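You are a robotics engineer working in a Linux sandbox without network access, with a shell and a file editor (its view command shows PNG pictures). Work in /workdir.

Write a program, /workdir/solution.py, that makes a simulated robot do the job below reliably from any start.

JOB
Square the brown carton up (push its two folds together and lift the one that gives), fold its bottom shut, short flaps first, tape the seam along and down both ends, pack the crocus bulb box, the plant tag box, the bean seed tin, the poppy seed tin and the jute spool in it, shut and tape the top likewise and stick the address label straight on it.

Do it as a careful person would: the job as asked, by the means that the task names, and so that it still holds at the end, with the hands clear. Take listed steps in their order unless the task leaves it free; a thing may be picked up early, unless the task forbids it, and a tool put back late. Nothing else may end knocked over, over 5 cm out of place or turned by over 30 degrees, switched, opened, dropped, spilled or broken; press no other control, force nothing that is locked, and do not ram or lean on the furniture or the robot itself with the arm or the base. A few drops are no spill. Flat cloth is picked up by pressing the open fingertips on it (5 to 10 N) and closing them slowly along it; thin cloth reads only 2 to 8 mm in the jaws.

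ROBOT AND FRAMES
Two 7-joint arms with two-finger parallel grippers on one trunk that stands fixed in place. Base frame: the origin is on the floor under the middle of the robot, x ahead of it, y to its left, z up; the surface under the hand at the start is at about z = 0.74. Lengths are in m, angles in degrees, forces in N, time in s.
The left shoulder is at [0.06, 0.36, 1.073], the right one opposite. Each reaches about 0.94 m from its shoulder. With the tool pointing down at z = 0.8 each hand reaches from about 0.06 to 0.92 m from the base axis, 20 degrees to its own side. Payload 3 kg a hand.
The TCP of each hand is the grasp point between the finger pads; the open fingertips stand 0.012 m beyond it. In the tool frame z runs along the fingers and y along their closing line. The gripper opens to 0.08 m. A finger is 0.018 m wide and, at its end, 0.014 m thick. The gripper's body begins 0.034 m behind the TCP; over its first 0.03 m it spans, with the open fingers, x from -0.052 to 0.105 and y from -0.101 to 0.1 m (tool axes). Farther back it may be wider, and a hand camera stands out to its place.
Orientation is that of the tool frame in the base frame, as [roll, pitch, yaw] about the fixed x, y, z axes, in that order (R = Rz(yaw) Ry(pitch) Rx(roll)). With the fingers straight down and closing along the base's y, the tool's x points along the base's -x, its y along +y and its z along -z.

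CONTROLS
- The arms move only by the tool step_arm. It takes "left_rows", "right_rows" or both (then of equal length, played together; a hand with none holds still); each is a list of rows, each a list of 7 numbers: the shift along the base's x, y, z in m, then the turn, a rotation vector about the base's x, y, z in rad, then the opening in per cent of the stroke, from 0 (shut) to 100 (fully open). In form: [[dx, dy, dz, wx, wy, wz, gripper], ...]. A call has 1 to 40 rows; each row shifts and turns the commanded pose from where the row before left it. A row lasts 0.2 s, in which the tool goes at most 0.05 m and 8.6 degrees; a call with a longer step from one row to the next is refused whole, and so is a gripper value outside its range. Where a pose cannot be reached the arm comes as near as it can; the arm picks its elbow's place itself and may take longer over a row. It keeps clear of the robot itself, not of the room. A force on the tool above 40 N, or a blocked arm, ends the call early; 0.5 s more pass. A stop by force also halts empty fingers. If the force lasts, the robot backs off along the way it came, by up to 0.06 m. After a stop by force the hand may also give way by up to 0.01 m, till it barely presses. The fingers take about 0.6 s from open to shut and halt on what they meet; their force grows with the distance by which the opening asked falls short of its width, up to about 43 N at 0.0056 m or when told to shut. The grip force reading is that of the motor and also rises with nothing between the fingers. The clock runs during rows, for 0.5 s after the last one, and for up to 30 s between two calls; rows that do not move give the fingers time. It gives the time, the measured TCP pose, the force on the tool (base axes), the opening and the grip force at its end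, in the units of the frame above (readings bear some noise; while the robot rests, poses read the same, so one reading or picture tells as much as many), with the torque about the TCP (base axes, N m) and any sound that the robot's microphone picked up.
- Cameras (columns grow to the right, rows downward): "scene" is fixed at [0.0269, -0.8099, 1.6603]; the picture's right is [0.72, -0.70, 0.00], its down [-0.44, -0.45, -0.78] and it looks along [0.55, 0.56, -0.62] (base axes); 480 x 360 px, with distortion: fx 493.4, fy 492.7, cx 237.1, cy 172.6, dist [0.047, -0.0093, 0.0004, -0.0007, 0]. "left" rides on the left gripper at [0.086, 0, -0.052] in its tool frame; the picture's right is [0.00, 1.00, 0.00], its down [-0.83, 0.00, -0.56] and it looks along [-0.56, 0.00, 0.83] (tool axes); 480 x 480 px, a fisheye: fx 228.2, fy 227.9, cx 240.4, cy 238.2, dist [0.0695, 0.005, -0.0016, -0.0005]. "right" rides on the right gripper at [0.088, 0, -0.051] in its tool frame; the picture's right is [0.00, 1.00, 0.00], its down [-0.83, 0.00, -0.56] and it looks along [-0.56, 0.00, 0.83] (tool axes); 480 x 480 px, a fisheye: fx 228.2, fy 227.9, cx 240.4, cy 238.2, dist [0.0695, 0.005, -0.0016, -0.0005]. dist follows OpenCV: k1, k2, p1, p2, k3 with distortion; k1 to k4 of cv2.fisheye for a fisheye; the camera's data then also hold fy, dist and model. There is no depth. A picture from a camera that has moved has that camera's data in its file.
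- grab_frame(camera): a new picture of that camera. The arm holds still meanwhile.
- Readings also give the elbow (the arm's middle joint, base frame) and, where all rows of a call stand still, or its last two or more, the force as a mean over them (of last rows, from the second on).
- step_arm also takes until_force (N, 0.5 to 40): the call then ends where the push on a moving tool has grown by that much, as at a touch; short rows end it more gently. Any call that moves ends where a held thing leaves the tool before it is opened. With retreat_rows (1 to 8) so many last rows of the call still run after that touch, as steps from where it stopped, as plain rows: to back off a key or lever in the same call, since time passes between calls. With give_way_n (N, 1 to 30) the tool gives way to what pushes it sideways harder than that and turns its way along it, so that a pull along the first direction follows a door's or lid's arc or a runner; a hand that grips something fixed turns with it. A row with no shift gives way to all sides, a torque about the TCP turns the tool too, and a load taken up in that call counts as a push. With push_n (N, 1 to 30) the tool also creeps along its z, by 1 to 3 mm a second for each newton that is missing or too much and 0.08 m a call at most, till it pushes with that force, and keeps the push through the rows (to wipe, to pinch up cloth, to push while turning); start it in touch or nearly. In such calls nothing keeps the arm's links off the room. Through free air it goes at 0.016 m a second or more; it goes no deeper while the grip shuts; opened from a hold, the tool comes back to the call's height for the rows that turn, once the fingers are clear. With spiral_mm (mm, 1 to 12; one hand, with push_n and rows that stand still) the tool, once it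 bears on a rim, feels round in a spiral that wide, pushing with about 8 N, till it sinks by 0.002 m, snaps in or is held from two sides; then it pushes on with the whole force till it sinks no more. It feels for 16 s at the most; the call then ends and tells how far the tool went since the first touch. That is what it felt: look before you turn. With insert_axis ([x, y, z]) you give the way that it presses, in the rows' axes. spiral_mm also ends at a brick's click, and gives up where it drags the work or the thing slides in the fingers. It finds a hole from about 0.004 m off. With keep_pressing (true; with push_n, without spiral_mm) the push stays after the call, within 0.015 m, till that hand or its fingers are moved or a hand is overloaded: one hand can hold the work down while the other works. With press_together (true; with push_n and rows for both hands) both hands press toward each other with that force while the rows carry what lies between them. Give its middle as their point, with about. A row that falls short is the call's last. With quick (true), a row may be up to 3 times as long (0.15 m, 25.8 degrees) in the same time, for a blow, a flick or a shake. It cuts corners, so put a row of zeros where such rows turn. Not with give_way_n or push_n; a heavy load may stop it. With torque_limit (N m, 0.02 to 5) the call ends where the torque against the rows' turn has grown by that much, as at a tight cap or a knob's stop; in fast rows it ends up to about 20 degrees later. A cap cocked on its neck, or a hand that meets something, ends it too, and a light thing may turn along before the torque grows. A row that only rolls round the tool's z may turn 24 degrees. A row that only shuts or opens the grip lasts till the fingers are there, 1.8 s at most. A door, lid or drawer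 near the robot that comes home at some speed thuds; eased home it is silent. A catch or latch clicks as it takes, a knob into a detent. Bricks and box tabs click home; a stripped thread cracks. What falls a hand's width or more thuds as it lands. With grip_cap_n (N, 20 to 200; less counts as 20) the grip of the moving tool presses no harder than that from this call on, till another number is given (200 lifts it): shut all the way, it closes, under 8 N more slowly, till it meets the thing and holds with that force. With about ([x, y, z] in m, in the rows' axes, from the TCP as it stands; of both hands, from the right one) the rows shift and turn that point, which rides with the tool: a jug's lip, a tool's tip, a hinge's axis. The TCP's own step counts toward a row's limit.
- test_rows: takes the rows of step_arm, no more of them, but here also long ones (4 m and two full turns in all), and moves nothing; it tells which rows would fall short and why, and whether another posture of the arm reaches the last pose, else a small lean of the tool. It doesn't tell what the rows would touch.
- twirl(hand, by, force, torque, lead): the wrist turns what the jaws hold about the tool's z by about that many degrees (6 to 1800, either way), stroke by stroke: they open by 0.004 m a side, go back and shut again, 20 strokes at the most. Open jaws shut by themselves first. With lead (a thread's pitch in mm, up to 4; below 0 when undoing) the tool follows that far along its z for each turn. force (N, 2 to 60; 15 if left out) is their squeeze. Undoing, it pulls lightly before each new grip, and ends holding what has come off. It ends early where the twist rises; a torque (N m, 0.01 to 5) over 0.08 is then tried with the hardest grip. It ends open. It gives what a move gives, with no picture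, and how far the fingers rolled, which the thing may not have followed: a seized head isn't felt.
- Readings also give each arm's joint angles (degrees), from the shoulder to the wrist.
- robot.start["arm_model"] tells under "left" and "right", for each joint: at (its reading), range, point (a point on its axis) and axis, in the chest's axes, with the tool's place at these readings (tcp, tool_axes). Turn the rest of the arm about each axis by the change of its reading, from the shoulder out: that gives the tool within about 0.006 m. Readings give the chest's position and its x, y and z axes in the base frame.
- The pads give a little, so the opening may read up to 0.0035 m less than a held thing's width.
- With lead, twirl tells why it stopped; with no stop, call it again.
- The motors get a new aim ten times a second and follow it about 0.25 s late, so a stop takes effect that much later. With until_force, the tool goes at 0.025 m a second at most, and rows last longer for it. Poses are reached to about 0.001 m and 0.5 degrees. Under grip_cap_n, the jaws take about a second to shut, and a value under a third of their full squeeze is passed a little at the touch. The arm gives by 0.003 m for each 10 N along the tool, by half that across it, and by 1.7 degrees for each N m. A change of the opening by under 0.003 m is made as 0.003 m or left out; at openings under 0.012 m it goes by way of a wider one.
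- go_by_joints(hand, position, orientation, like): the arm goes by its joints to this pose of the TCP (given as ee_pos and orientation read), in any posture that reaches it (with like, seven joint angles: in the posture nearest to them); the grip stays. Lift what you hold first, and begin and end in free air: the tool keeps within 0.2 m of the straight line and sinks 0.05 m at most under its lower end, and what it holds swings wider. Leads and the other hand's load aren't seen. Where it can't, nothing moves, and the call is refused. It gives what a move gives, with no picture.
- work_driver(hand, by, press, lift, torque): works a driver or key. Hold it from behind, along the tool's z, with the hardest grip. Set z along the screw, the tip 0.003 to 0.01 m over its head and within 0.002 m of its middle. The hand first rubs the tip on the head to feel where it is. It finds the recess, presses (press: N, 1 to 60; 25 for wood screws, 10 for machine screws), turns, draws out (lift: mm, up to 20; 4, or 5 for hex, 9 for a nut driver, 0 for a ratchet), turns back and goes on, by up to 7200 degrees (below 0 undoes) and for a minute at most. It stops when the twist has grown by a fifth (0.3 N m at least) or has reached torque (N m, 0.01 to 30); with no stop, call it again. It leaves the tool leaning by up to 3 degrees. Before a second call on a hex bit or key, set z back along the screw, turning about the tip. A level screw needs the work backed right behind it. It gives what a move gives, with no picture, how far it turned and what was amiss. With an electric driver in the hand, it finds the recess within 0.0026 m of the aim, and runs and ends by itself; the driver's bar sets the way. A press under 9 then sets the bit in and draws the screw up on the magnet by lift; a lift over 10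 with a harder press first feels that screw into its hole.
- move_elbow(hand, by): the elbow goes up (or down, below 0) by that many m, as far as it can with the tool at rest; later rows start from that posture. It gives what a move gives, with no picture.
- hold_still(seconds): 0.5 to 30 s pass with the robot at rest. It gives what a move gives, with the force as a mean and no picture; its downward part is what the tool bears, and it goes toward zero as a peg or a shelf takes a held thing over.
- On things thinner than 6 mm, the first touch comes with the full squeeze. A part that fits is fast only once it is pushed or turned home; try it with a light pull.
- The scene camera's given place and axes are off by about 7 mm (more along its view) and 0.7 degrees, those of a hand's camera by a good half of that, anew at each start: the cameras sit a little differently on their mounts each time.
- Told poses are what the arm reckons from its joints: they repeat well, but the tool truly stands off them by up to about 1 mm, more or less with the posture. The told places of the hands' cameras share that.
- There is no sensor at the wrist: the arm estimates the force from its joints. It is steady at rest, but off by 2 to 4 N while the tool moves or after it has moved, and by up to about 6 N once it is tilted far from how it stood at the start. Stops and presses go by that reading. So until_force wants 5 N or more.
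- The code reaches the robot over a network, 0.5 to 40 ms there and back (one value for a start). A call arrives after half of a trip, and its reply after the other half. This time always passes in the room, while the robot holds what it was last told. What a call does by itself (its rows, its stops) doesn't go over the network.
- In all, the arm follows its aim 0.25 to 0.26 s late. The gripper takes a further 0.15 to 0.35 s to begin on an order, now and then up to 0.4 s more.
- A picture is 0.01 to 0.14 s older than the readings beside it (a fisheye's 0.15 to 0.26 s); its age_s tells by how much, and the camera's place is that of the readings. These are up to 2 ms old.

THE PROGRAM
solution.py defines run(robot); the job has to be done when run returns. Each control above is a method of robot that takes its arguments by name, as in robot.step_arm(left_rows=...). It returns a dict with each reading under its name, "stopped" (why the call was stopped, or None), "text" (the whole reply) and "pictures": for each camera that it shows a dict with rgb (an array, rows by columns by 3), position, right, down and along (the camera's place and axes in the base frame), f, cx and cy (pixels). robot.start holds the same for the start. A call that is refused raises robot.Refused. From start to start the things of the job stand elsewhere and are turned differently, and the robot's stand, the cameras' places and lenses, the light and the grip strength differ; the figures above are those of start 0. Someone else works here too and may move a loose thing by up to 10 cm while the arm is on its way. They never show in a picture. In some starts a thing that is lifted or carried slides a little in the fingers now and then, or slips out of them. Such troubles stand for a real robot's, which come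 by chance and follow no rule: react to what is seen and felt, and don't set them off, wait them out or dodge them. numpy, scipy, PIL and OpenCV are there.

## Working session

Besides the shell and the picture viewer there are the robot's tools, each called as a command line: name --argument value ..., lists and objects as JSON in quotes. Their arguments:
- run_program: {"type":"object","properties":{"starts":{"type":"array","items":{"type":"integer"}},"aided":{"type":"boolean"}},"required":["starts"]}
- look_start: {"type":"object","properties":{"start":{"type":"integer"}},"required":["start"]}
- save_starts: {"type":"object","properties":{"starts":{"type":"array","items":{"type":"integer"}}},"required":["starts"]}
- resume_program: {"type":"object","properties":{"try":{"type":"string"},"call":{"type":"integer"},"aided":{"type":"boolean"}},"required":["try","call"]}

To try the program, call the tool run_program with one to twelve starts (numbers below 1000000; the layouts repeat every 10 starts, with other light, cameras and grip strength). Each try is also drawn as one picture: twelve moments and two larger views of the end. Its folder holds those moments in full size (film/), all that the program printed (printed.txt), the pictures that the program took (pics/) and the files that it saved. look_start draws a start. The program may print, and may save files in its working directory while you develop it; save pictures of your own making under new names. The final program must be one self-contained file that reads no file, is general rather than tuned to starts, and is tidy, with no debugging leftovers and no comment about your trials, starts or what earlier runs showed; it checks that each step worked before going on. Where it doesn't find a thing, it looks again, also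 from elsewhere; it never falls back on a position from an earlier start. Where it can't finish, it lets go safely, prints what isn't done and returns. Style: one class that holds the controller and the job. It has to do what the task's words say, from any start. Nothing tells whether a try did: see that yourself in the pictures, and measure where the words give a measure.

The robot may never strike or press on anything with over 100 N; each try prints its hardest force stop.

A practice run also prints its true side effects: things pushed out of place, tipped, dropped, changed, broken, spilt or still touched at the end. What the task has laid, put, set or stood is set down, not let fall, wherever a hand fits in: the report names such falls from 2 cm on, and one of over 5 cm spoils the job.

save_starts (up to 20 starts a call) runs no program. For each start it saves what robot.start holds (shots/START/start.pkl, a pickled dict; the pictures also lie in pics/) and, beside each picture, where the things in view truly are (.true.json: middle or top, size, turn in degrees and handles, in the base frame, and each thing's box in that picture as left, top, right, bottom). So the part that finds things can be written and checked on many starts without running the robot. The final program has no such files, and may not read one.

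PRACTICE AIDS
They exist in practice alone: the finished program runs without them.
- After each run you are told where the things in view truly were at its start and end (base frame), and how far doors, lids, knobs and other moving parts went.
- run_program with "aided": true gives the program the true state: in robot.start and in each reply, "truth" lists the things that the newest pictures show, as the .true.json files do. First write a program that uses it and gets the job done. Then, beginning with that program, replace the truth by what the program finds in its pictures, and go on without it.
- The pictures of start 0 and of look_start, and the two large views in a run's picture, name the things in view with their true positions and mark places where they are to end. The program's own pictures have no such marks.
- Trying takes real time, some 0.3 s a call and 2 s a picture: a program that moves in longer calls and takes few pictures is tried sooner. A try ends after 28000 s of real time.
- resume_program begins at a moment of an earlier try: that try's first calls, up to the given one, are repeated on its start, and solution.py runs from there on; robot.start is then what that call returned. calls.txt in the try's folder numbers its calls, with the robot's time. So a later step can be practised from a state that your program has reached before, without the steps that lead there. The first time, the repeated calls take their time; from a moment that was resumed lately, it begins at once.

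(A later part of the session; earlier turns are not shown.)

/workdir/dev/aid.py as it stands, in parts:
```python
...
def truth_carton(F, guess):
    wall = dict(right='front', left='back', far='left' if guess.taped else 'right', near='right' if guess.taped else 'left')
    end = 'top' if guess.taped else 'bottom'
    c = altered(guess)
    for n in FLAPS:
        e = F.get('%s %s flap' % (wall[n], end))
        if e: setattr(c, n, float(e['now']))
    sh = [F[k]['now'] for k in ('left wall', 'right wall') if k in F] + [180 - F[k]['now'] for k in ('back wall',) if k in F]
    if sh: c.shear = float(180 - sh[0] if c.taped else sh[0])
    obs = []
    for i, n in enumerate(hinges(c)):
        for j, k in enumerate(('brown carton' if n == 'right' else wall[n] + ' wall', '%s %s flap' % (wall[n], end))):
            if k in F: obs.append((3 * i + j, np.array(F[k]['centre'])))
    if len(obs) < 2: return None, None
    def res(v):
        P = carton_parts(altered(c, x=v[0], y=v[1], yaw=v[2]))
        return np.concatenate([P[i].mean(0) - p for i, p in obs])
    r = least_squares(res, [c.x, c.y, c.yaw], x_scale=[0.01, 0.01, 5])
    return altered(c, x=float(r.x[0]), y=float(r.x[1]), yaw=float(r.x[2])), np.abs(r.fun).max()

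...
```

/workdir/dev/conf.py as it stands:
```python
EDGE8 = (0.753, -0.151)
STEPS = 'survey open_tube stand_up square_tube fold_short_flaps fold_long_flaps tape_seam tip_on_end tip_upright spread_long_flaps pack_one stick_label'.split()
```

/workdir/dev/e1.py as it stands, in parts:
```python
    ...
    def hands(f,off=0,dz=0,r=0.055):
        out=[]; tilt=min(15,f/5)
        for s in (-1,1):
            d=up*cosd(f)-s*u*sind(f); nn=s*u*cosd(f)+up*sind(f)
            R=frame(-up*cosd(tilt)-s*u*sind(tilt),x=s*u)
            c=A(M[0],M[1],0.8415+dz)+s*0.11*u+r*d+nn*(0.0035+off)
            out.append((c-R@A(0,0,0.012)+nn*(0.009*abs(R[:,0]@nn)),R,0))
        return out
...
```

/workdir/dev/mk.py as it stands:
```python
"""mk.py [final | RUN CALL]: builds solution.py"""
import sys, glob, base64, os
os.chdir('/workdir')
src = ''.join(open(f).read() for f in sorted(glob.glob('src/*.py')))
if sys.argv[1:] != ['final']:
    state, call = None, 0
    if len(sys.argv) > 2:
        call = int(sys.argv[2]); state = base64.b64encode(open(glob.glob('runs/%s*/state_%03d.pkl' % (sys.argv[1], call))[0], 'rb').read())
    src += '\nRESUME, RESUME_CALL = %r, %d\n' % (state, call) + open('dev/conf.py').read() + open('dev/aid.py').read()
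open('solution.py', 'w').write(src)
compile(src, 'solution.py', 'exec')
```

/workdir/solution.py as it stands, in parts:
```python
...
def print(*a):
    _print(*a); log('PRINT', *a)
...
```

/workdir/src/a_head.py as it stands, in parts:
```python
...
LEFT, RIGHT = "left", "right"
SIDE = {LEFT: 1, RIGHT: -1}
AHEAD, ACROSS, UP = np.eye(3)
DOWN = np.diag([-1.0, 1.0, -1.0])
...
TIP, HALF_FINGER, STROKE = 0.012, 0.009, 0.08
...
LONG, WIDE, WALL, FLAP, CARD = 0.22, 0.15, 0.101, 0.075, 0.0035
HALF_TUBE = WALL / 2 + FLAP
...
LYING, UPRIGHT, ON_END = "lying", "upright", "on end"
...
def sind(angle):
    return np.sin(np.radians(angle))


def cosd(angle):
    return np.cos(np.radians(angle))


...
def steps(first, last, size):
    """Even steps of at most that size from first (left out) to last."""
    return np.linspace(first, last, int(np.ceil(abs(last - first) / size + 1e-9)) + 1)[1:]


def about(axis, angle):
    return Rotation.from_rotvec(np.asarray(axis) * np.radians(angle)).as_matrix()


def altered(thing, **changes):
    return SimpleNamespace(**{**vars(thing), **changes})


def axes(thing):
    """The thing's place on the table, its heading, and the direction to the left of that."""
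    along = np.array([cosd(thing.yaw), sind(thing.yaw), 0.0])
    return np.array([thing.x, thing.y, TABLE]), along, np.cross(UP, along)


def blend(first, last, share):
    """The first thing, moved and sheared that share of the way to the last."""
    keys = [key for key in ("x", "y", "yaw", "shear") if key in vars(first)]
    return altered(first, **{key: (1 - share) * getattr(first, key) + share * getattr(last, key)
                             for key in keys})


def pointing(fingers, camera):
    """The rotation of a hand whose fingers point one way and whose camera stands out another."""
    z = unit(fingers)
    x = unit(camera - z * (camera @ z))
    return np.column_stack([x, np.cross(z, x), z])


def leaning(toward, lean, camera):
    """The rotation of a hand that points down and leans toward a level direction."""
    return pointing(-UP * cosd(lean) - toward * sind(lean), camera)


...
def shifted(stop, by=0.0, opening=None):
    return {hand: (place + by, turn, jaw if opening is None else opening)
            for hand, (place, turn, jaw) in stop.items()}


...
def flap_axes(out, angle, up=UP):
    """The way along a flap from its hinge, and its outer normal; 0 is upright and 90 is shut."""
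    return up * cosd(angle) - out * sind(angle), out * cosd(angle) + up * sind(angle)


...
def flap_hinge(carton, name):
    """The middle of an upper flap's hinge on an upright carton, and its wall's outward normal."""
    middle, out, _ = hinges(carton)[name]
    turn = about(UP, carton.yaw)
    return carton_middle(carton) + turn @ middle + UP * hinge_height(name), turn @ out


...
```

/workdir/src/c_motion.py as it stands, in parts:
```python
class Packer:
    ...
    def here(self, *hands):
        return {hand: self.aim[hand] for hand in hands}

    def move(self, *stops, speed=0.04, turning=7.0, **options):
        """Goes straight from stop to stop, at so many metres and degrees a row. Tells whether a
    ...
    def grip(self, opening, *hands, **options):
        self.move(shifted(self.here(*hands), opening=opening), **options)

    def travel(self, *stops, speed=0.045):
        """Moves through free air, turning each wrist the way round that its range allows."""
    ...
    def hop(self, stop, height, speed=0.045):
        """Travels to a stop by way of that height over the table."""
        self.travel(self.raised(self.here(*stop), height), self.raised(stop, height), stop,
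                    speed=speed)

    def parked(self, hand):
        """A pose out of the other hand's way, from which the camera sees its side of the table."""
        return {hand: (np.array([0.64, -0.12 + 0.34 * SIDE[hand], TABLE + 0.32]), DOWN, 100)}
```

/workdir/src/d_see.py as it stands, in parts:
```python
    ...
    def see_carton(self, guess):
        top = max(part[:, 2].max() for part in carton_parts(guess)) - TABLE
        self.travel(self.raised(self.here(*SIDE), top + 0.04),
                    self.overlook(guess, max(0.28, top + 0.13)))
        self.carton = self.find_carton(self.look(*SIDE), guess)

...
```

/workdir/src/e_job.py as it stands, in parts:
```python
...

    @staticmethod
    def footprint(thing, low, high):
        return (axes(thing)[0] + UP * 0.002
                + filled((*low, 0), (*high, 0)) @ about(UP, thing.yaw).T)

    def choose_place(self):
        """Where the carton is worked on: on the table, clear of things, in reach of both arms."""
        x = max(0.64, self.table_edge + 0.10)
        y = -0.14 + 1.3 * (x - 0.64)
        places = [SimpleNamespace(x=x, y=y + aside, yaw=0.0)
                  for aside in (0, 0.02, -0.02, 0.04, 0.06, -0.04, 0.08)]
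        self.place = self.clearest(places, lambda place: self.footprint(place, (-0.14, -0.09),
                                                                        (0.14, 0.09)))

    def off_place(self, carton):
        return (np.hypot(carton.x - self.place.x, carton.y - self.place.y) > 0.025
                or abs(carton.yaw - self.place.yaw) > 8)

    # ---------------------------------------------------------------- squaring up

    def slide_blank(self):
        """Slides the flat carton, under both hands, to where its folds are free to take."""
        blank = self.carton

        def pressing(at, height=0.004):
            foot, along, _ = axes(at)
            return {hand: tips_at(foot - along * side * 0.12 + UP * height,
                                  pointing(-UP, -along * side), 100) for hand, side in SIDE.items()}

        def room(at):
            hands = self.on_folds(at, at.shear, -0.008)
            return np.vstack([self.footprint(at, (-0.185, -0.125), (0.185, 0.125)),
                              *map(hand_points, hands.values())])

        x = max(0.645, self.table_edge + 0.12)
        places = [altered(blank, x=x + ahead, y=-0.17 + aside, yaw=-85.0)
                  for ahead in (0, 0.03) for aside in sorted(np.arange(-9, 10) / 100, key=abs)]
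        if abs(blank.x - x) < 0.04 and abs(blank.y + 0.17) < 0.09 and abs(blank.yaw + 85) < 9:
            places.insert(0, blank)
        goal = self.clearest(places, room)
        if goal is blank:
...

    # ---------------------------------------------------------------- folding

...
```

View /workdir/runs/044_start6/film.png

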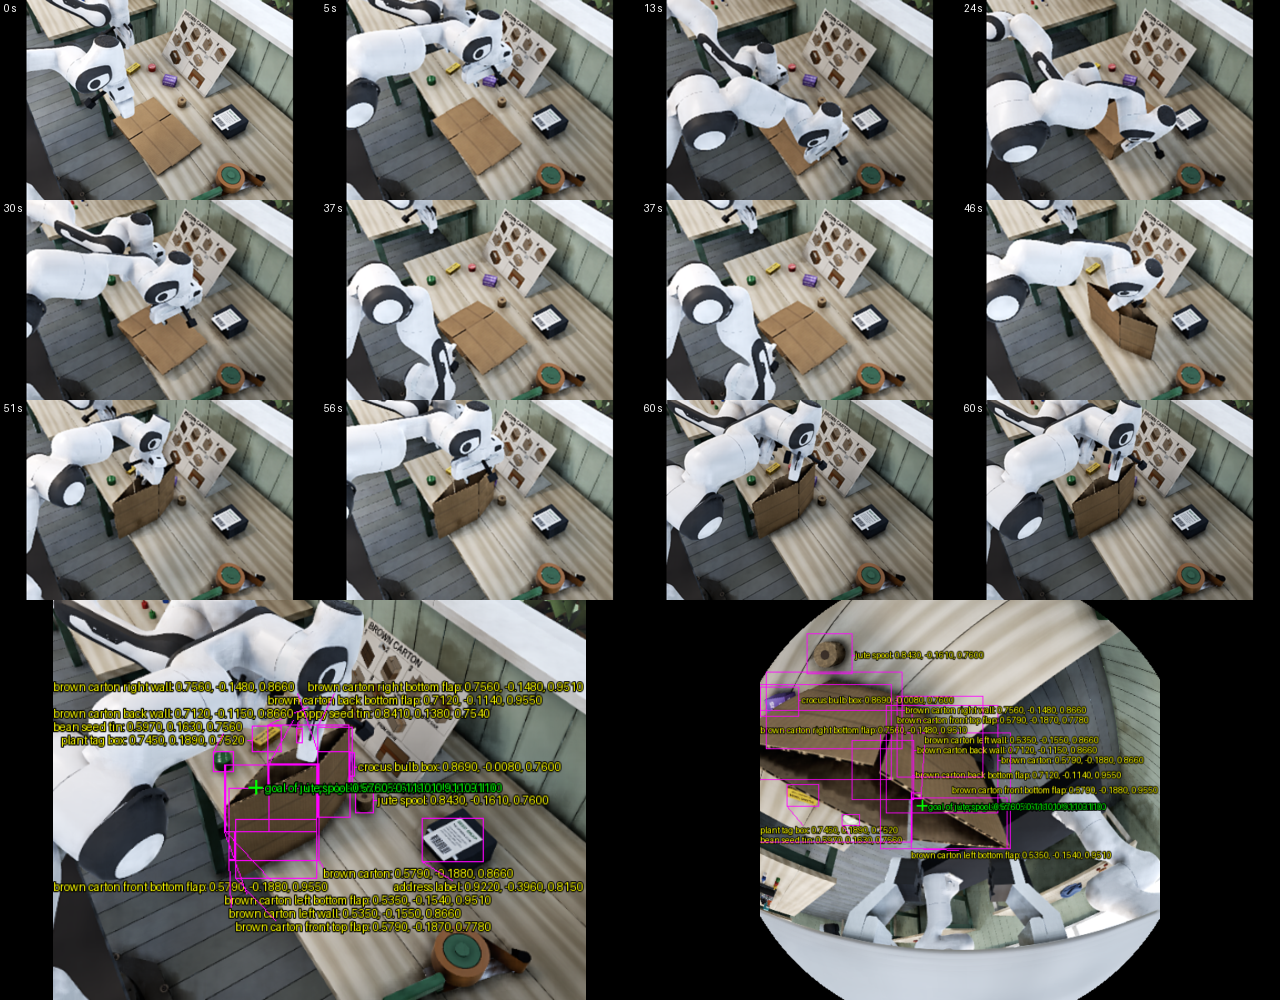

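```bash
cd /workdir; python3 - <<'EOF'
import cv2
im=cv2.imread('runs/044_start6/film/03_24s.png'); print(im.shape)
cv2.imwrite('v/m.png',cv2.resize(im,None,fx=2,fy=2,interpolation=cv2.INTER_CUBIC))
EOF
for r in 015 016; do echo == $r; sed -n '/^def run/,$p' runs/${r}_start6/solution.py; cut -c1-170 runs/${r}_start6/log.txt; done
```

```text
(400, 640, 3)
== 015
def run(robot):
    b=B(robot); up=A(0,0,1); Z=0.74
    C=A(*b.T['brown carton']['centre']); C[2]=Z; yaw=b.T['brown carton']['yaw']
    def hands(th,pre,bl=0,br=0,dz=0,turn=0,shift=A(0,0,0)):
        u=A(cosd(yaw+turn),sind(yaw+turn),0); v=np.cross(up,u)
        u0=A(cosd(yaw),sind(yaw),0)
        top=C+0.26*u0+shift              # foot of the right fold
        lf=top-(0.22+0.15*cosd(th))*u
        RL=frame(-up*cosd(bl)+u*sind(bl),x=-u); RR=frame(-up*cosd(br)+u*sind(br),x=u)
        h=0.002+0.018*sind(bl)
        pl=lf+up*(h+dz)+u*(pre+ (0 if th<20 else (h-0.004)*cosd(th)/sind(th)-0.0035*sind(th)))-RL@A(-0.009,0,0.012)
        s=min(0.012,0.003+0.15*sind(th)*0.3)
        pr=top+up*(0.005+0.15*sind(max(th-2,0))+dz)+u*(-pre+0.0035*sind(th))-RR@A(-0.009,0,0.012-s)
        return (pl,RL,70),(pr,RR,70)
    def go(*a,v=0.01,**k):
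        l,r=hands(*a,**k); b.go(l,r,v=v,w=4)
    l,r=hands(2,-0.008,dz=0.15); b.go(l,r)
    go(2,-0.008,v=0.03); go(2,0.0125,v=0.004)
    for th in (4,6,8,11,15): go(th,0.0125,v=0.005)
    b.state()
    go(25,0.006); b.state()
    go(35,0.004,br=5); b.state()
    go(45,0.003,bl=12,br=15); b.state()
    go(55,0.002,bl=24,br=22); b.state()
    go(65,0.002,bl=26,br=25); b.state()
    go(78,0.002,bl=26,br=25); b.state()
    go(70,0.0,bl=26,br=25); b.state()
    go(60,0.0,bl=26,br=25); b.state()
    go(50,-0.002,bl=22,br=25); b.state()
    go(50,-0.02,bl=22,br=25); b.state()
    go(50,-0.03,bl=22,br=25,dz=0.1,v=0.03); b.state()
l t 3.3 [ 0.6127 -0.0463  0.904 ] e [-0.   0.5  0. ] 0.2 F [-2.4, -0.4, 1.0] w 0.0559 [20, 36, 19, 94, -14, 52, -39]
r t 3.3 [ 0.655  -0.4486  0.9032] e [0.  0.  0.8] 0.3 F [-0.3, 0.1, 1.8] w 0.0559 [-4, 22, -5, 116, 3, 43, -107]
l t 4.9 [ 0.613  -0.0466  0.7541] e [0.3 0.2 0.1] 0.3 F [-0.1, -0.2, 2.2] w 0.0559 [23, 52, 15, 91, -19, 40, -37]
r t 4.9 [ 0.6558 -0.4477  0.7537] e [0.8 0.9 1.3] 0.2 F [-1.0, 1.4, 1.6] w 0.0559 [-5, 40, -3, 113, 4, 27, -107]
l t 6.6 [ 0.6172 -0.0553  0.7538] e [ 2.3 11.9 -0.2] 0.9 F [-5.5, 25.1, 8.2] w 0.0561 [24, 53, 15, 88, -19, 42, -37]
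r t 6.6 [ 0.6537 -0.4406  0.7546] e [  0.9 -12.4   2.2] 0.8 F [2.0, -23.2, -0.1] w 0.0559 [-3, 39, -5, 114, 5, 27, -107]
l t 7.3 [ 0.6173 -0.0553  0.7538] e [ 2.4 12.1 -0.2] 0.9 F [-5.1, 24.8, 7.5] w 0.0561 [24, 53, 15, 88, -19, 42, -37]
r t 7.3 [ 0.6536 -0.4405  0.7583] e [  0.8 -12.2   2.2] 0.9 F [1.8, -23.4, 0.1] w 0.0559 [-3, 39, -5, 114, 5, 27, -106]
l t 8.1 [ 0.6177 -0.0556  0.7538] e [ 2.7 12.3 -0.2] 1.0 F [-4.5, 26.1, 7.9] w 0.0561 [24, 53, 15, 87, -19, 42, -37]
r t 8.1 [ 0.6538 -0.4408  0.7623] e [  1.  -12.3   2.5] 0.9 F [3.2, -24.8, 0.1] w 0.0559 [-2, 38, -5, 114, 5, 27, -106]
l t 8.8 [ 0.6178 -0.056   0.7537] e [ 2.8 12.5 -0.3] 0.9 F [-5.2, 25.7, 7.9] w 0.0561 [24, 54, 15, 87, -19, 42, -37]
r t 8.8 [ 0.6533 -0.4407  0.7657] e [  0.4 -12.1   2.3] 1.0 F [3.1, -22.6, 1.3] w 0.0559 [-3, 38, -5, 115, 5, 28, -106]
l t 9.7 [ 0.6185 -0.0574  0.7539] e [ 3.3 12.4 -0.1] 0.9 F [-3.5, 26.1, 7.6] w 0.0561 [24, 54, 15, 87, -19, 43, -37]
r t 9.7 [ 0.6538 -0.4411  0.7721] e [  0.9 -12.3   3.2] 0.9 F [2.3, -22.6, 1.4] w 0.0559 [-3, 37, -5, 115, 5, 28, -106]
l t 10.7 [ 0.6194 -0.059   0.7536] e [ 4.  13.2 -0.4] 0.8 F [-3.7, 27.0, 8.3] w 0.0561 [24, 54, 15, 86, -19, 43, -37]
r t 10.7 [ 0.6537 -0.4411  0.7824] e [  0.8 -12.1   3.7] 0.9 F [2.7, -22.8, 4.3] w 0.0559 [-3, 35, -5, 115, 5, 29, -106]
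  S: bb=0 bw=166 fb=0 ft=0 lb=0 lt=0 lw=13 rb=0 [('brown ', [0.63, -0.177, 0.742], -84.0, 0)]
l t 11.8 [ 0.6175 -0.064   0.7536] e [ 2.4  4.9 -0.4] 0.3 F [1.2, 6.7, 3.4] w 0.0561 [25, 54, 15, 86, -18, 42, -36]
r t 11.8 [ 0.6533 -0.4392  0.8046] e [-0.3 -3.2  1. ] 0.4 F [0.5, -6.8, 1.4] w 0.0559 [-3, 32, -5, 116, 5, 31, -106]
  S: bb=0 bw=156 fb=0 ft=0 lb=0 lt=0 lw=23 rb=0 [('brown ', [0.629, -0.183, 0.742], -84.0, 0)]
l t 13.0 [ 0.6181 -0.0775  0.7532] e [ 1.8  3.3 -0.8] 0.2 F [0.4, 6.5, 1.0] w 0.0561 [26, 56, 15, 84, -18, 43, -36]
r t 13.0 [ 0.6545 -0.4402  0.8293] e [ 0.6 -1.7  1.8] 0.1 F [-1.6, -4.1, 0.8] w 0.0561 [2, 30, -9, 117, -1, 33, -101]
  S: bb=0 bw=145 fb=0 ft=0 lb=0 lt=0 lw=34 rb=0 [('brown ', [0.63, -0.197, 0.742], -84.0, 0)]
l t 14.2 [ 0.6197 -0.0945  0.7539] e [ 1.5  3.8 -1.7] 0.3 F [-1.8, 8.9, 2.7] w 0.0559 [20, 56, 21, 88, -15, 31, -41]
r t 14.2 [ 0.654  -0.4415  0.8516] e [-0.  -1.8  2. ] 0.1 F [-0.2, -5.0, 2.7] w 0.0561 [11, 28, -17, 118, -13, 33, -89]
  S: bb=0 bw=134 lb=0 lt=0 lw=45 rb=0 rt=0 rw=45 [('brown ', [0.632, -0.215, 0.743], -84.0, 1)]
l t 15.3 [ 0.6218 -0.1136  0.7558] e [ 1.7  3.4 -0.8] 0.2 F [1.3, 6.0, 0.2] w 0.0561 [13, 59, 28, 91, -12, 20, -47]
r t 15.3 [ 0.6544 -0.4416  0.8704] e [ 0.3 -0.9  2.2] 0.0 F [-0.7, -3.2, 3.6] w 0.0561 [17, 26, -22, 119, -21, 35, -81]
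  S: bb=0 bw=123 lb=0 lt=0 lw=56 rb=0 rt=0 rw=56 [('brown ', [0.634, -0.236, 0.745], -84.0, 2)]
l t 16.5 [ 0.6235 -0.1352  0.755 ] e [ 1.2  2.8 -1.7] 0.4 F [-0.7, 4.3, 0.7] w 0.0559 [15, 62, 29, 87, -12, 20, -47]
r t 16.5 [ 0.6538 -0.4415  0.8843] e [-0.4 -0.6  1.8] 0.2 F [-1.2, -2.6, 4.0] w 0.0561 [20, 25, -24, 119, -25, 37, -78]
  S: bb=0 bw=113 lb=0 lt=0 lw=66 rb=0 rt=0 rw=66 [('brown ', [0.636, -0.258, 0.745], -84.0, 2)]
l t 17.9 [ 0.6265 -0.166   0.755 ] e [ 1.   2.3 -1.7] 0.4 F [-1.3, 5.2, -1.0] w 0.0559 [18, 65, 29, 80, -11, 22, -46]
r t 17.9 [ 0.6539 -0.4417  0.8963] e [-0.3 -0.6  2. ] 0.2 F [0.7, -2.2, 1.4] w 0.0561 [20, 24, -24, 119, -25, 38, -79]
  S: bb=0 bw=100 lb=0 lt=0 lw=79 rb=0 rt=0 rw=79 [('brown ', [0.64, -0.291, 0.745], -84.0, 2)]
l t 19.1 [ 0.6247 -0.146   0.7554] e [ 1.4  1.3 -1.3] 0.3 F [-0.3, 1.9, -0.1] w 0.0559 [16, 63, 29, 85, -12, 21, -47]
r t 19.1 [ 0.6546 -0.4422  0.8896] e [0.2 0.8 1.7] 0.3 F [-0.8, -1.1, 4.1] w 0.0559 [19, 24, -24, 119, -25, 38, -79]
  S: bb=0 bw=109 lb=0 lt=0 lw=70 rb=0 rt=0 rw=70 [('brown ', [0.638, -0.27, 0.744], -84.0, 1)]
l t 20.2 [ 0.6215 -0.1242  0.7564] e [ 0.5  1.1 -0.3] 0.3 F [-0.9, 1.6, 0.7] w 0.0559 [13, 60, 30, 90, -12, 19, -48]
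r t 20.2 [ 0.6544 -0.4428  0.8779] e [ 0.1 -0.1  1.9] 0.3 F [-2.5, -1.6, 3.7] w 0.0561 [19, 26, -24, 119, -25, 36, -78]
  S: bb=0 bw=119 lb=0 lt=0 lw=61 rb=0 rt=0 rw=61 [('brown ', [0.635, -0.248, 0.744], -84.0, 1)]
l t 21.4 [ 0.619  -0.1027  0.7553] e [ 0.3  0.7 -1.2] 0.3 F [-0.6, 2.0, 1.8] w 0.0559 [13, 58, 27, 92, -12, 21, -46]
r t 21.4 [ 0.6543 -0.4435  0.8613] e [-0.2  0.8  1. ] 0.2 F [-0.9, 1.1, -0.3] w 0.0559 [19, 28, -24, 119, -25, 34, -78]
  S: bb=0 bw=130 lb=0 lt=0 lw=49 rb=0 rt=0 rw=49 [('brown ', [0.633, -0.226, 0.743], -84.0, 1)]
l t 22.4 [ 0.618  -0.0843  0.7557] e [ 1.2  1.2 -0.8] 0.4 F [0.0, -1.2, 1.7] w 0.0559 [11, 56, 28, 96, -12, 19, -48]
r t 22.4 [ 0.6567 -0.4606  0.8612] e [0.3 1.6 0.9] 0.3 F [-1.4, 3.3, 0.9] w 0.0559 [17, 28, -24, 118, -25, 34, -79]
  S: bb=0 bt=0 bw=154 lb=0 lt=0 lw=25 rb=0 rw=25 [('brown ', [0.632, -0.224, 0.742], -84.0, 0)]
l t 23.7 [ 0.6154 -0.0742  0.8553] e [-0.4  1.4 -1.2] 0.3 F [-1.6, 0.1, -0.7] w 0.0559 [6, 44, 33, 102, -10, 26, -47]
r t 23.7 [ 0.6577 -0.4709  0.9609] e [0.3 1.3 0.6] 0.2 F [-1.4, 0.7, 1.4] w 0.0559 [19, 18, -26, 117, -24, 45, -84]
  S: bb=0 bw=154 fb=0 ft=0 lb=0 lt=0 lw=25 rw=25 [('brown ', [0.632, -0.224, 0.742], -84.0, 0)]
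== 016
def run(robot):
    b=B(robot); up=A(0,0,1); Z=0.74
    C=A(0.626,-0.173,Z); yaw=-84
    def hands(th,pre,bl=0,br=0,dz=0,turn=0,shift=A(0,0,0),hl=0):
        u=A(cosd(yaw+turn),sind(yaw+turn),0); v=np.cross(up,u)
        u0=A(cosd(yaw),sind(yaw),0)
        top=C+0.26*u0+shift              # foot of the right fold
        lf=top-(0.22+0.15*cosd(th))*u
        RL=frame(-up*cosd(bl)+u*sind(bl),x=-u); RR=frame(-up*cosd(br)+u*sind(br),x=u)
        h=max(hl,0.002+0.018*sind(bl))
        pl=lf+up*(h+dz)+u*(pre+ (0 if th<20 else (h-0.004)*cosd(th)/sind(th)-0.0035*sind(th)))-RL@A(-0.009,0,0.012)
        s=min(0.012,0.003+0.15*sind(th)*0.3)
        pr=top+up*(0.005+0.15*sind(max(th-2,0))+dz)+u*(-pre+0.0035*sind(th))-RR@A(-0.009,0,0.012-s)
        return (pl,RL,70),(pr,RR,70)
    def go(*a,v=0.01,**k):
        l,r=hands(*a,**k); b.go(l,r,v=v,w=4)
    go(78,0.0,bl=35,br=25,hl=0.025); b.state()
    go(86,0.001,bl=42,br=25,hl=0.035); b.state()
    go(93,0.002,bl=47,br=25,hl=0.042); b.state()
    go(100,0.002,bl=52,br=25,hl=0.048); b.state()
    go(93,-0.002,bl=47,br=25,hl=0.042); b.state()
    go(80,-0.004,bl=47,br=25,hl=0.042); b.state()
    go(65,-0.006,bl=47,br=25,hl=0.042); b.state()
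    go(50,-0.04,bl=47,br=25,hl=0.042); b.state()
    robot.hold_still(seconds=10); b.state()
l t 19.1 [ 0.6258 -0.1686  0.7714] e [0.3 0.  1.7] 0.2 F [-0.8, 2.5, 0.7] w 0.0561 [12, 66, 36, 85, -10, 15, -52]
r t 19.1 [ 0.6546 -0.4425  0.8957] e [0.2 0.6 1.4] 0.3 F [-0.7, -1.2, 5.8] w 0.0561 [20, 24, -24, 119, -25, 38, -79]
  S: bb=0 bw=95 lb=0 lt=0 lw=84 rb=0 rt=0 rw=84 [('brown ', [0.64, -0.292, 0.754], -83.0, 6)]
l t 20.3 [ 0.6275 -0.1884  0.7789] e [-0. -1.  1.] 0.4 F [-1.0, 2.0, 0.5] w 0.0561 [9, 71, 42, 83, -10, 12, -57]
r t 20.3 [ 0.6542 -0.4408  0.8967] e [-0.1  1.4 -1.3] 0.3 F [-2.6, -0.4, 2.3] w 0.0561 [20, 24, -24, 119, -26, 38, -78]
  S: bb=0 bw=84 lb=0 lt=0 lw=95 rb=0 rt=0 rw=95 [('brown ', [0.641, -0.312, 0.759], -84.0, 9)]
l t 21.3 [ 0.6286 -0.2041  0.7842] e [-0.5 -1.8  0.6] 0.2 F [-0.8, 2.5, 1.7] w 0.0559 [7, 75, 47, 81, -10, 10, -61]
r t 21.3 [ 0.6541 -0.4396  0.8972] e [-0.1  1.6 -1.6] 0.4 F [-1.9, 0.4, 0.6] w 0.0559 [20, 23, -24, 119, -26, 38, -78]
  S: bb=0 bw=76 lb=0 lt=0 lw=103 rb=0 rt=0 rw=103 [('brown ', [0.642, -0.327, 0.762], -83.0, 11)]
l t 22.2 [ 0.6295 -0.2159  0.7893] e [-0.9 -1.3  1. ] 0.4 F [-0.4, 1.0, 0.6] w 0.0561 [6, 79, 52, 80, -10, 8, -65]
r t 22.2 [ 0.654  -0.4401  0.8967] e [-0.2  1.  -0.6] 0.3 F [-2.6, 0.8, 1.1] w 0.0561 [20, 24, -24, 119, -26, 38, -78]
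  S: bb=0 bw=70 lb=0 lt=0 lw=109 rb=0 rt=0 rw=109 [('brown ', [0.643, -0.338, 0.765], -83.0, 12)]
l t 23.3 [ 0.6284 -0.1992  0.7849] e [-0.3 -0.9  1.3] 0.2 F [-1.4, 0.3, 2.5] w 0.0559 [7, 75, 47, 82, -10, 9, -61]
r t 23.3 [ 0.6545 -0.444   0.8974] e [-0.1  1.2 -1.4] 0.3 F [-2.7, 0.3, 0.8] w 0.0559 [20, 24, -24, 119, -26, 38, -78]
  S: bb=0 bw=80 lb=0 lt=0 lw=99 rb=0 rt=0 rw=99 [('brown ', [0.643, -0.322, 0.762], -83.0, 11)]
l t 24.5 [ 0.6258 -0.1726  0.7847] e [-0.  -1.3  1.1] 0.2 F [0.0, 2.0, 0.9] w 0.0559 [2, 73, 48, 88, -10, 8, -62]
r t 24.5 [ 0.6549 -0.4462  0.8939] e [ 0.1  0.9 -1.6] 0.3 F [-1.5, 0.0, 0.0] w 0.0559 [19, 24, -24, 119, -26, 38, -78]
  S: bb=0 bw=91 lb=0 lt=0 lw=88 rb=0 rt=0 rw=88 [('brown ', [0.64, -0.296, 0.762], -83.0, 10)]
l t 25.6 [ 0.6221 -0.1443  0.7852] e [-0.8 -0.9  1.6] 0.2 F [0.0, 3.0, 1.4] w 0.0559 [-2, 71, 49, 94, -11, 6, -63]
r t 25.6 [ 0.6552 -0.4476  0.8818] e [ 0.2  1.2 -0.7] 0.3 F [-0.5, -1.2, 4.2] w 0.0559 [19, 25, -24, 119, -25, 36, -78]
  S: bb=0 bw=103 lb=0 lt=0 lw=76 rb=0 rt=0 rw=76 [('brown ', [0.636, -0.267, 0.762], -84.0, 11)]
l t 27.4 [ 0.617  -0.0932  0.785 ] e [-0.4 -1.9  1.4] 0.2 F [-0.5, 0.5, 1.5] w 0.0559 [-11, 70, 51, 103, -12, 4, -65]
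r t 27.4 [ 0.6591 -0.4809  0.8588] e [ 0.6  1.2 -1.5] 0.4 F [-0.7, 1.6, 1.4] w 0.0559 [17, 30, -26, 118, -24, 32, -81]
  S: bt=0 bw=133 lb=0 lt=0 lw=46 rb=0 rt=0 rw=46 [('brown ', [0.635, -0.254, 0.742], -84.0, 0)]
  S: bt=0 bw=133 lb=0 lt=0 lw=46 rb=0 rt=0 rw=46 [('brown ', [0.635, -0.254, 0.742], -84.0, 0)]
```

View /workdir/v/m.png

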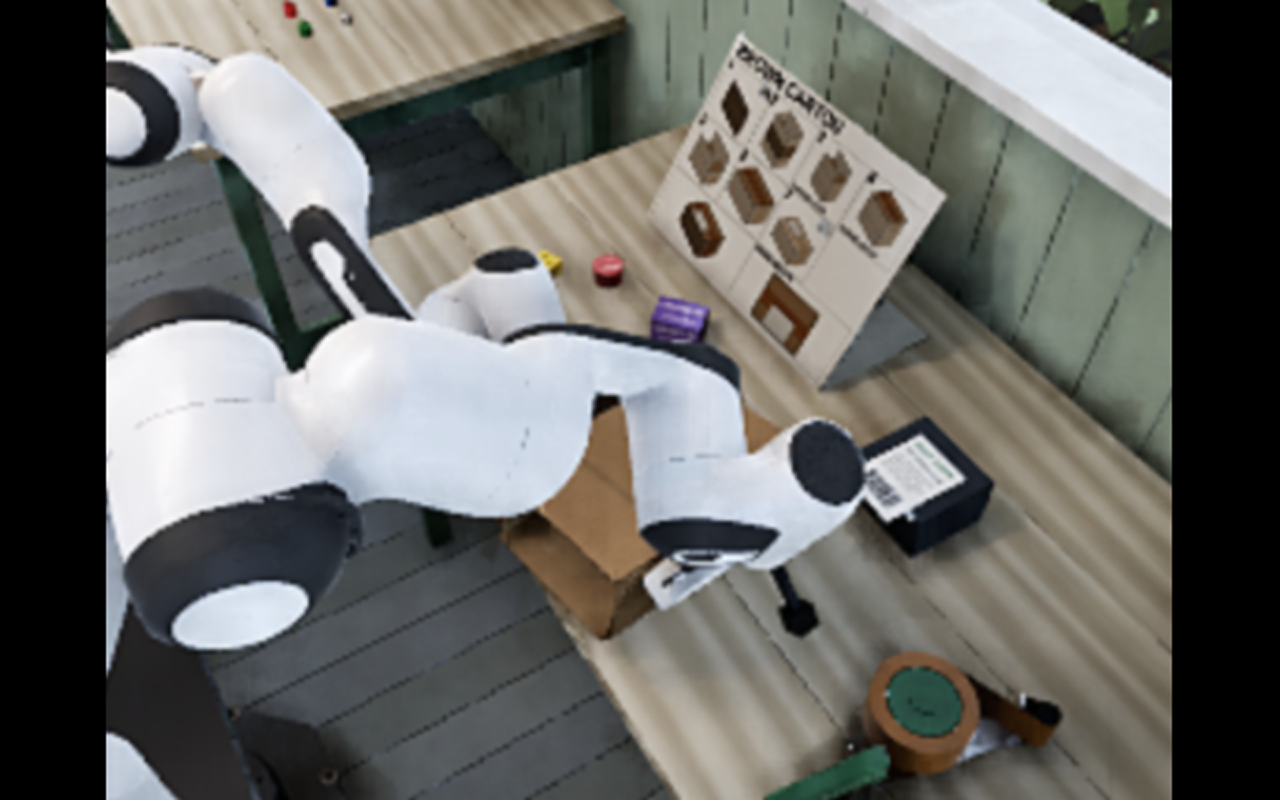

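```bash
cd /workdir; for r in 020 021; do echo == $r; sed -n '/^def run/,$p' runs/${r}_start6/solution.py; cut -c1-150 runs/${r}_start6/log.txt | grep -v '^  S' | awk 'NR%3==0' | head -24; done; cat dev/kin.py
```

```text
== 020
def run(robot):
    b=X(robot); Z=0.74
    u=A(cosd(-82),sind(-82),0)
    p,R=b.cmd[R_]; Q=rv(u*np.radians(5)*(1 if (rv(u*0.1)@up)[0]<0 else -1))
    b.go(right=(p+A(-0.04,0.1,0.0),Q@R),v=0.015); b.rel(R_,-0.004*up); b.state()
    b.go(right=[(None,None,30)]*4); b.rel(R_,0.06*up); b.move(R_,A(0.6,-0.45,1.1),frame(-up,x=u))
    def hands(M,u,n,th,dz=0,g=30):
        e=0.075*(u*cosd(th)+n*sind(th))+n*0.0018; z=A(M[0],M[1],Z+0.251-0.012+dz)
        return (z+e-0.07*u,frame(-up*cosd(25)+u*sind(25),x=-u),g),(z-e+0.07*u,frame(-up*cosd(25)-u*sind(25),x=u),g)
    for top in (120,140,160):
        M,u,n,th=b.tube()
        b.go(*hands(M,u,n,th,0.06)); b.go(*hands(M,u,n,th),v=0.015)
        l,r=hands(M,u,n,th,g=0); b.go([l]*6,[r]*6)
        W=[hands(M,u,n,t,0.004,0) for t in np.linspace(th,top,12)]
        for k in (4,8,12):
            b.go([w[0] for w in W[k-4:k]],[w[1] for w in W[k-4:k]],v=0.01); b.state()
        rest=50.8+0.7*(top-109)
        W=[hands(M,u,n,t,0.004,0) for t in np.linspace(top,rest,12)]+[hands(M,u,n,rest,0,0)]
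        b.go([w[0] for w in W],[w[1] for w in W],v=0.01); b.state()
        l,r=hands(M,u,n,rest,g=50); b.go([l]*4,[r]*4,quiet=True); b.go(*hands(M,u,n,rest,0.06,50),quiet=True)
    b.tube()
r t 57.0 [ 0.6892 -0.1972  0.9787] e [ 0.4 -0.  -0.2] 0.3 F [0.5, 1.4, 0.8] w 0.0244 [46, 32, -45, 98, 50, 72, 63]
  tube M [ 0.6283 -0.209   0.866 ] yaw -81.0 th 50.3 sg 1.0 fresh
l t 68.1 [ 0.6828 -0.1775  0.9798] e [-0.8  0.4  0.8] 0.3 F [-0.3, -2.0, 1.1] w 0.0239 [17, 53, 34, 66, -11, 48, -40]
r t 70.2 [ 0.5729 -0.2392  0.9803] e [-0.1  0.9  1.3] 0.3 F [-0.8, 0.4, 0.6] w 0.0032 [42, 6, -35, 128, 35, 55, -115]
l t 72.9 [ 0.6912 -0.1222  0.9835] e [-0.8 -0.3  0.5] 0.4 F [-1.1, -0.7, 2.1] w 0.0032 [9, 47, 36, 77, -9, 45, -44]
r t 74.3 [ 0.5788 -0.3245  0.9838] e [-0.4  1.1  0.8] 0.4 F [-0.3, 4.1, 0.2] w 0.0032 [35, 6, -39, 126, 33, 60, -123]
  tube M [ 0.6279 -0.2079  0.866 ] yaw -81.0 th 58.1 sg 1.0 fresh
l t 82.8 [ 0.687  -0.1674  0.9798] e [-0.8  0.3  0.8] 0.0 F [-1.3, -1.1, 1.8] w 0.0244 [16, 52, 33, 67, -10, 48, -41]
r t 84.9 [ 0.5684 -0.2473  0.9798] e [0.4 0.8 0.8] 0.4 F [-0.8, 1.2, 2.9] w 0.0032 [38, 4, -32, 129, 34, 55, -115]
l t 87.6 [ 0.6828 -0.1022  0.9835] e [-1.4 -0.3  0.5] 0.3 F [-0.1, -1.6, -0.2] w 0.0032 [6, 44, 37, 83, -9, 43, -44]
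r t 89.0 [ 0.5977 -0.3382  0.9835] e [-0.7  3.4  0.5] 1.0 F [-3.8, 7.4, 0.0] w 0.0035 [35, 11, -41, 121, 36, 64, -126]
  tube M [ 0.6269 -0.2085  0.866 ] yaw -81.0 th 72.0 sg 1.0 fresh
l t 97.7 [ 0.6911 -0.1509  0.9792] e [-0.7 -0.1  0.2] 0.2 F [0.8, -1.1, 2.7] w 0.0244 [14, 51, 34, 70, -10, 47, -42]
r t 99.8 [ 0.5628 -0.2651  0.9797] e [0.8 1.  0.7] 0.2 F [-1.5, 1.4, 0.4] w 0.0032 [39, 3, -35, 130, 33, 55, -117]
l t 103.9 [ 0.6682 -0.0848  0.9835] e [-0.6 -0.6  0.5] 0.2 F [-0.5, -2.3, 1.6] w 0.0032 [3, 40, 38, 90, -7, 40, -46]
r t 106.1 [ 0.6198 -0.342   0.9821] e [-1.9  9.5 -0.9] 2.1 F [-6.4, 18.1, 1.0] w 0.0064 [33, 16, -41, 116, 38, 67, -128]
  tube M [ 0.6265 -0.2086  0.866 ] yaw -81.0 th 85.7 sg 1.0 fresh
== 021
def run(robot):
    b=X(robot); Z=0.74
    def hands(M,yaw,th,dz=0,g=30,f=0,tilt=25,r=0.063):
        u=A(cosd(yaw),sind(yaw),0); n=np.cross(up,u)
        e=0.075*(u*cosd(th)+n*sind(th))+n*0.0018; z=A(M[0],M[1],Z+0.1775+dz); out=[]
        for s in (1,-1):
            d=up*cosd(f)-s*n*sind(f)
            out.append((z+s*e-s*0.07*u+r*d,frame(-d*cosd(tilt)+s*u*sind(tilt),x=-s*u),g))
        return out
    def path(W,**k): b.go([w[0] for w in W],[w[1] for w in W],**k)
    M,u,n,th=b.tube(); yaw=-81
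    b.go(*hands(M,yaw,th),v=0.015); path([hands(M,yaw,th,g=0)]*6)
    M2=A(0.66,-0.17,0.866)
    path([hands(M+(M2-M)*k,yaw+66*k,th+(90-th)*k,0.006,0,tilt=25-15*k) for k in np.linspace(0,1,10)]+[hands(M2,-15,90,0,0,tilt=10)],v=0.02); b.state()
    for f in (-15,-30,-50,-70):
        b.go(*hands(M2,-15,90,0,0,f,10),v=0.01,w=4); b.state()
    b.go(*hands(M2,-15,90,0,0,-50,10),v=0.01,w=4); b.state()
    path([hands(M2,-15,90,0,50,-50,10)]*5); b.state()
    b.go(*hands(M2,-15,90,0,50,-50,10,r=0.12),v=0.02); b.state()
    b.go(*hands(M2,-15,90,0.1,50,0,10,r=0.12)); b.tube()
r t 113.8 [ 0.5613 -0.2853  0.98  ] e [ 0.3 -0.2 -0.5] 0.2 F [0.4, 2.1, 2.0] w 0.0244 [38, 3, -37, 130, 33, 56, -119]
l t 120.4 [ 0.6128 -0.0778  0.9817] e [ 0.5 -0.1  1.2] 0.3 F [-0.2, -0.6, 0.8] w 0.0032 [27, 28, 14, 95, -15, 49, 33]
r t 121.8 [ 0.7033 -0.2768  0.9787] e [-0.2  1.3  0.3] 0.6 F [0.4, 3.9, -0.6] w 0.0032 [26, 28, -28, 96, 32, 68, -180]
l t 124.7 [ 0.6252 -0.031   0.9595] e [0.4 0.1 1.5] 0.4 F [-2.4, 0.7, 5.4] w 0.0032 [-15, 36, 49, 109, 41, 31, -20]
r t 126.3 [ 0.6921 -0.3187  0.9397] e [-0.3  0.8  0.7] 0.6 F [1.2, 3.7, 2.6] w 0.0032 [-57, 49, 54, 105, 38, 58, -209]
l t 130.1 [ 0.625  -0.0311  0.9587] e [ 0.2 -0.   0.7] 0.3 F [-0.8, 0.1, 2.2] w 0.0405 [-15, 36, 49, 110, 42, 30, -21]
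r t 131.2 [ 0.6832 -0.3504  0.9943] e [-0.7  0.7 -0.3] 0.3 F [0.1, 3.1, 0.6] w 0.0403 [-54, 33, 50, 105, 29, 62, -194]
  tube M [ 0.6584 -0.1699  0.866 ] yaw -16.0 th 88.2 sg 1.0 fresh
import numpy as np, pickle
from scipy.spatial.transform import Rotation as Rot
S=pickle.load(open('/workdir/shots/0/start.pkl','rb'))
def rod(a,t):
    K=np.array([[0,-a[2],a[1]],[a[2],0,-a[0]],[-a[1],a[0],0]]); return np.eye(3)+np.sin(t)*K+(1-np.cos(t))*K@K
class Arm:
    def __init__(s,h,S=S):
        m=S['arm_model'][h]; c=np.array(S['chest position'])
        s.at=np.radians(m['at']); s.rng=np.radians(m['range']); s.pt=np.array(m['point'])+c
        s.ax=np.array(m['axis']); s.ax/=np.linalg.norm(s.ax,axis=1)[:,None]
        s.tcp=np.array(m['tcp'])+c; s.R=Rot.from_matrix(np.array(m['tool_axes']).T).as_matrix()
    def fk(s,q):
        R=np.eye(3); t=np.zeros(3); P=[];Ax=[]
        for i in range(7):
            P.append(R@s.pt[i]+t); Ax.append(R@s.ax[i])
            Q=rod(s.ax[i],q[i]-s.at[i]); t=t+R@(s.pt[i]-Q@s.pt[i]); R=R@Q
        return R@s.tcp+t,R@s.R,np.array(P),np.array(Ax)
    def ik(s,p,R,q,pull=0.05,it=60,pref=None):
        q=np.array(q,float); mid=s.rng.mean(1) if pref is None else pref; half=(s.rng[:,1]-s.rng[:,0])/2
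        for k in range(it):
            t,Q,P,Ax=s.fk(q); e=np.r_[p-t,0.3*Rot.from_matrix(R@Q.T).as_rotvec()]
            J=np.vstack([np.cross(Ax,t-P).T,0.3*Ax.T])
            Ji=J.T@np.linalg.inv(J@J.T+1e-4*np.eye(6))
            g=-((q-s.rng.mean(1))/half)**5/half
            dq=Ji@e+(pull if k<it*0.7 else 0)*(np.eye(7)-np.linalg.pinv(J)@J)@g
            dq*=min(1,0.2/(np.abs(dq).max()+1e-12)); q=np.clip(q+dq,s.rng[:,0],s.rng[:,1])
            if pull==0 and np.linalg.norm(e)<1e-5: break
        return q,np.linalg.norm(e)
    def sols(s,p,R,n=30,seed=0):
        rg=np.random.default_rng(seed); out=[]
        for _ in range(n):
            q,e=s.ik(p,R,s.at+rg.normal(size=7)*[.5,.3,.5,.3,1.5,.7,1.5],pull=1.0,it=100)
            if e<1e-3:
                m=np.degrees(np.minimum(q-s.rng[:,0],s.rng[:,1]-q).min())
                if not any(np.abs(np.degrees(q)-o[1]).max()<35 for o in out): out.append((round(m),np.round(np.degrees(q)).astype(int),np.round(s.fk(q)[2][3],2)))
        return sorted(out,key=lambda x:-x[0])
if __name__=='__main__':
    a=Arm('right')
    print(a.fk(np.radians([21, 7, -2, 123, 72, 56, -119]))[:2])
    print(a.fk(np.radians([-6, 40, -2, 113, 2, 27, -105]))[:2])
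    import sys; sys.path.insert(0,'/workdir/dev')
    from base import frame,A,cosd,sind
    for y,z,phi in [(-0.25,1.05,100),(-0.1,1.1,80),(0.15,1.0,35),(0.1,0.95,55)]:
        R=frame([1,0,0],x=[0,cosd(phi),sind(phi)])
        print(y,z,phi)
        for o in a.sols(A(0.65,y,z),R): print('   ',o)
```

```bash
cd /workdir; python3 - <<'EOF'
p='/workdir/src/e_job.py'; s=open(p).read()
i=s.index('    @staticmethod\n    def on_folds'); j=s.index('    # ---------------------------------------------------------------- folding')
s=s[:i]+'''    @staticmethod
    def on_folds(tube, angle, squeeze):
        """Both hands at the folds of a lying tube that they have sheared to that angle. They lean
        back as the walls rise, and the left one climbs to keep its camera off the table."""
        foot, along, _ = axes(tube)
        right_fold = foot + along * (LONG + WIDE * cosd(tube.shear)) / 2
        left_fold = right_fold - along * (LONG + WIDE * cosd(angle))

        turn = leaning(-along, np.interp(angle, (35, 55, 70, 100), (0, 24, 28, 52)), -along)
        height = np.interp(angle, (35, 55, 66, 78, 100), (0.002, 0.010, 0.013, 0.028, 0.053))
        push = squeeze - CARD * sind(angle) + max(0, height - 0.004) * cosd(angle) / sind(angle)
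        left = (left_fold + along * push + UP * height - turn @ (-HALF_FINGER, 0, TIP), turn, 70)

        turn = leaning(along, np.interp(angle, (28, 62), (0, 25)), along)
        contact = (right_fold + along * (CARD * sind(angle) - squeeze)
                   + UP * (0.005 + WIDE * sind(angle - 2)))
        depth = min(0.012, 0.003 + 0.045 * sind(angle))
        return {LEFT: left, RIGHT: (contact - turn @ (-HALF_FINGER, 0, TIP - depth), turn, 70)}

    def open_tube(self):
        """Pushes the folds together, lifts the right one, and bends the creases past square."""
        if self.carton.shear < 10:
            self.slide_blank()
        tube = self.carton
        first = max(2.0, tube.shear)

        def at(angle):
            return self.on_folds(tube, angle, np.interp(angle, (15, 25, 55), (0.0125, 0.006, 0.002)))

        ready = self.on_folds(tube, first, -0.008)
        self.hop(shifted(ready, UP * 0.08), 0.25)
        self.move(ready, speed=0.015)
        self.move(at(first), *map(at, steps(first, max(first, 15), 2)), speed=0.005)
        self.move(*map(at, steps(max(first, 15), 100, 4)), speed=0.012, turning=4)
        self.move(*(self.on_folds(tube, angle, -0.001) for angle in steps(100, 46, 5)),
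                  self.on_folds(tube, 46, -0.012), speed=0.014, turning=5)
        _, along, _ = axes(tube)
        x, y, _ = axes(tube)[0] + along * WIDE * (cosd(tube.shear) - cosd(46)) / 2
        self.see_carton(altered(tube, x=x, y=y, shear=46.0))

    def stand_up(self):
        """Pinches the upper bottom flap and tips the tube onto its top end."""
        tube = self.carton
        foot, along, ahead = axes(tube)
        depth = WIDE * sind(tube.shear) + 2 * CARD
        pivot = foot + ahead * HALF_TUBE
        pinch = foot - ahead * (HALF_TUBE - 0.012) + UP * (depth - CARD / 2)
        fingers = (ahead * cosd(25) - along * sind(25)) * cosd(6) - UP * sind(6)
        turn = pointing(fingers, np.cross(UP, fingers))
        back = foot + ahead * (self.place.x - tube.x - depth / 2) - pivot

        def tipped(angle, lift=0.003):
            return {RIGHT: (pivot + back * sind(angle) + about(-along, angle) @ (pinch - pivot)
                            + UP * lift, about(-along, angle * 87 / 90) @ turn, 0)}

        taking = {RIGHT: (pinch, turn, 60)}
        self.travel({**self.parked(LEFT), RIGHT: (np.array([0.48, -0.36, 1.05]), DOWN, 60)},
                    shifted(taking, UP * 0.12 - fingers * 0.07), shifted(taking, -fingers * 0.05))
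        self.move(taking, speed=0.012)
        self.grip(0, RIGHT)
        self.move(*map(tipped, steps(0, 90, 4)), tipped(90, -0.001), speed=0.02, turning=4.1)
        self.grip(35, RIGHT)
        self.move(shifted(self.here(RIGHT), UP * 0.05), speed=0.02)
        x, y, _ = pivot + back + ahead * depth / 2
        self.see_carton(altered(tube, stance=UPRIGHT, x=x, y=y, yaw=tube.yaw + 180))

    @staticmethod
    def pinch_pose(carton, name, camera, offset, lean, opening):
        """A hand on the edge of a flap, off its middle and leaning toward the camera's side."""
        hinge, out = flap_hinge(carton, name)
        along, _ = flap_axes(out, getattr(carton, name))
        return (hinge + camera * offset + along * (FLAP - 0.012),
                pointing(-along * cosd(lean) - camera * sind(lean), camera), opening)

    def square_tube(self):
        """Holds both long flaps, shears the walls until they stay square, turns the tube into its
        place, and bends these flaps outward so that the short ones can be reached."""
        tube = self.carton

        def holding(at, lift=0.0, opening=0):
            along = axes(at)[1]
            lean = np.interp(at.yaw, (10, 70), (0, 30))
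            return shifted({hand: self.pinch_pose(at, hand, along * SIDE[hand], offset, lean, opening)
                            for hand, offset in ((LEFT, 0.07), (RIGHT, 0.09))}, UP * lift)

        def spread(angle):
            return altered(placed, left=angle, right=angle)

        square = altered(tube, shear=90.0, left=0.0, right=0.0)
        placed = altered(square, **vars(self.place))
        self.hop(holding(tube, 0.05, 45), 0.33)
        self.move(holding(tube, 0, 45), speed=0.015)
        self.grip(0, LEFT, RIGHT)
        self.move(*(holding(altered(square, shear=angle), 0.003)
                    for angle in [*steps(tube.shear, 132, 6), *steps(132, 90, 6)]), speed=0.012)
        self.move(*(holding(blend(square, placed, share), 0.003) for share in steps(0, 1, 0.06)),
                  holding(placed), speed=0.02)
        self.move(*(holding(spread(angle)) for angle in [*steps(0, -64, 5), *steps(-64, -35, 5)]),
                  speed=0.012, turning=5)
        self.grip(40, LEFT, RIGHT)
        self.move({hand: (place - turn[:, 2] * 0.04, turn, jaw)
                   for hand, (place, turn, jaw) in self.aim.items()}, speed=0.02)
        self.see_carton(spread(-31.0))

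'''+s[j:]
s=s.replace('''            hands = self.on_folds(at, at.shear, -0.008)
            return np.vstack([self.footprint(at, (-0.185, -0.125), (0.185, 0.125)),
                              *map(hand_points, hands.values())])
''','''            poses = [pose for angle in (2, 46, 55) for pose in self.on_folds(at, angle, -0.008).values()]
            return np.vstack([self.footprint(at, (-0.185, -0.125), (0.185, 0.125)),
                              *map(hand_points, poses)])
''')
open(p,'w').write(s)
p='/workdir/dev/aid.py'; s=open(p).read()
s=s.replace('''    wall = dict(right='front', left='back', far='left' if guess.taped else 'right', near='right' if guess.taped else 'left')
''','''    wall = dict(right='back', left='front', far='right' if guess.taped else 'left', near='left' if guess.taped else 'right')
    if guess.stance == LYING: wall = dict(right='front', left='back', far='right', near='left')
''').replace("'brown carton' if n == 'right' else","'brown carton' if wall[n] == 'front' else")
open(p,'w').write(s)
EOF
python3 dev/mk.py 044 8
```

```text
(no output)
```

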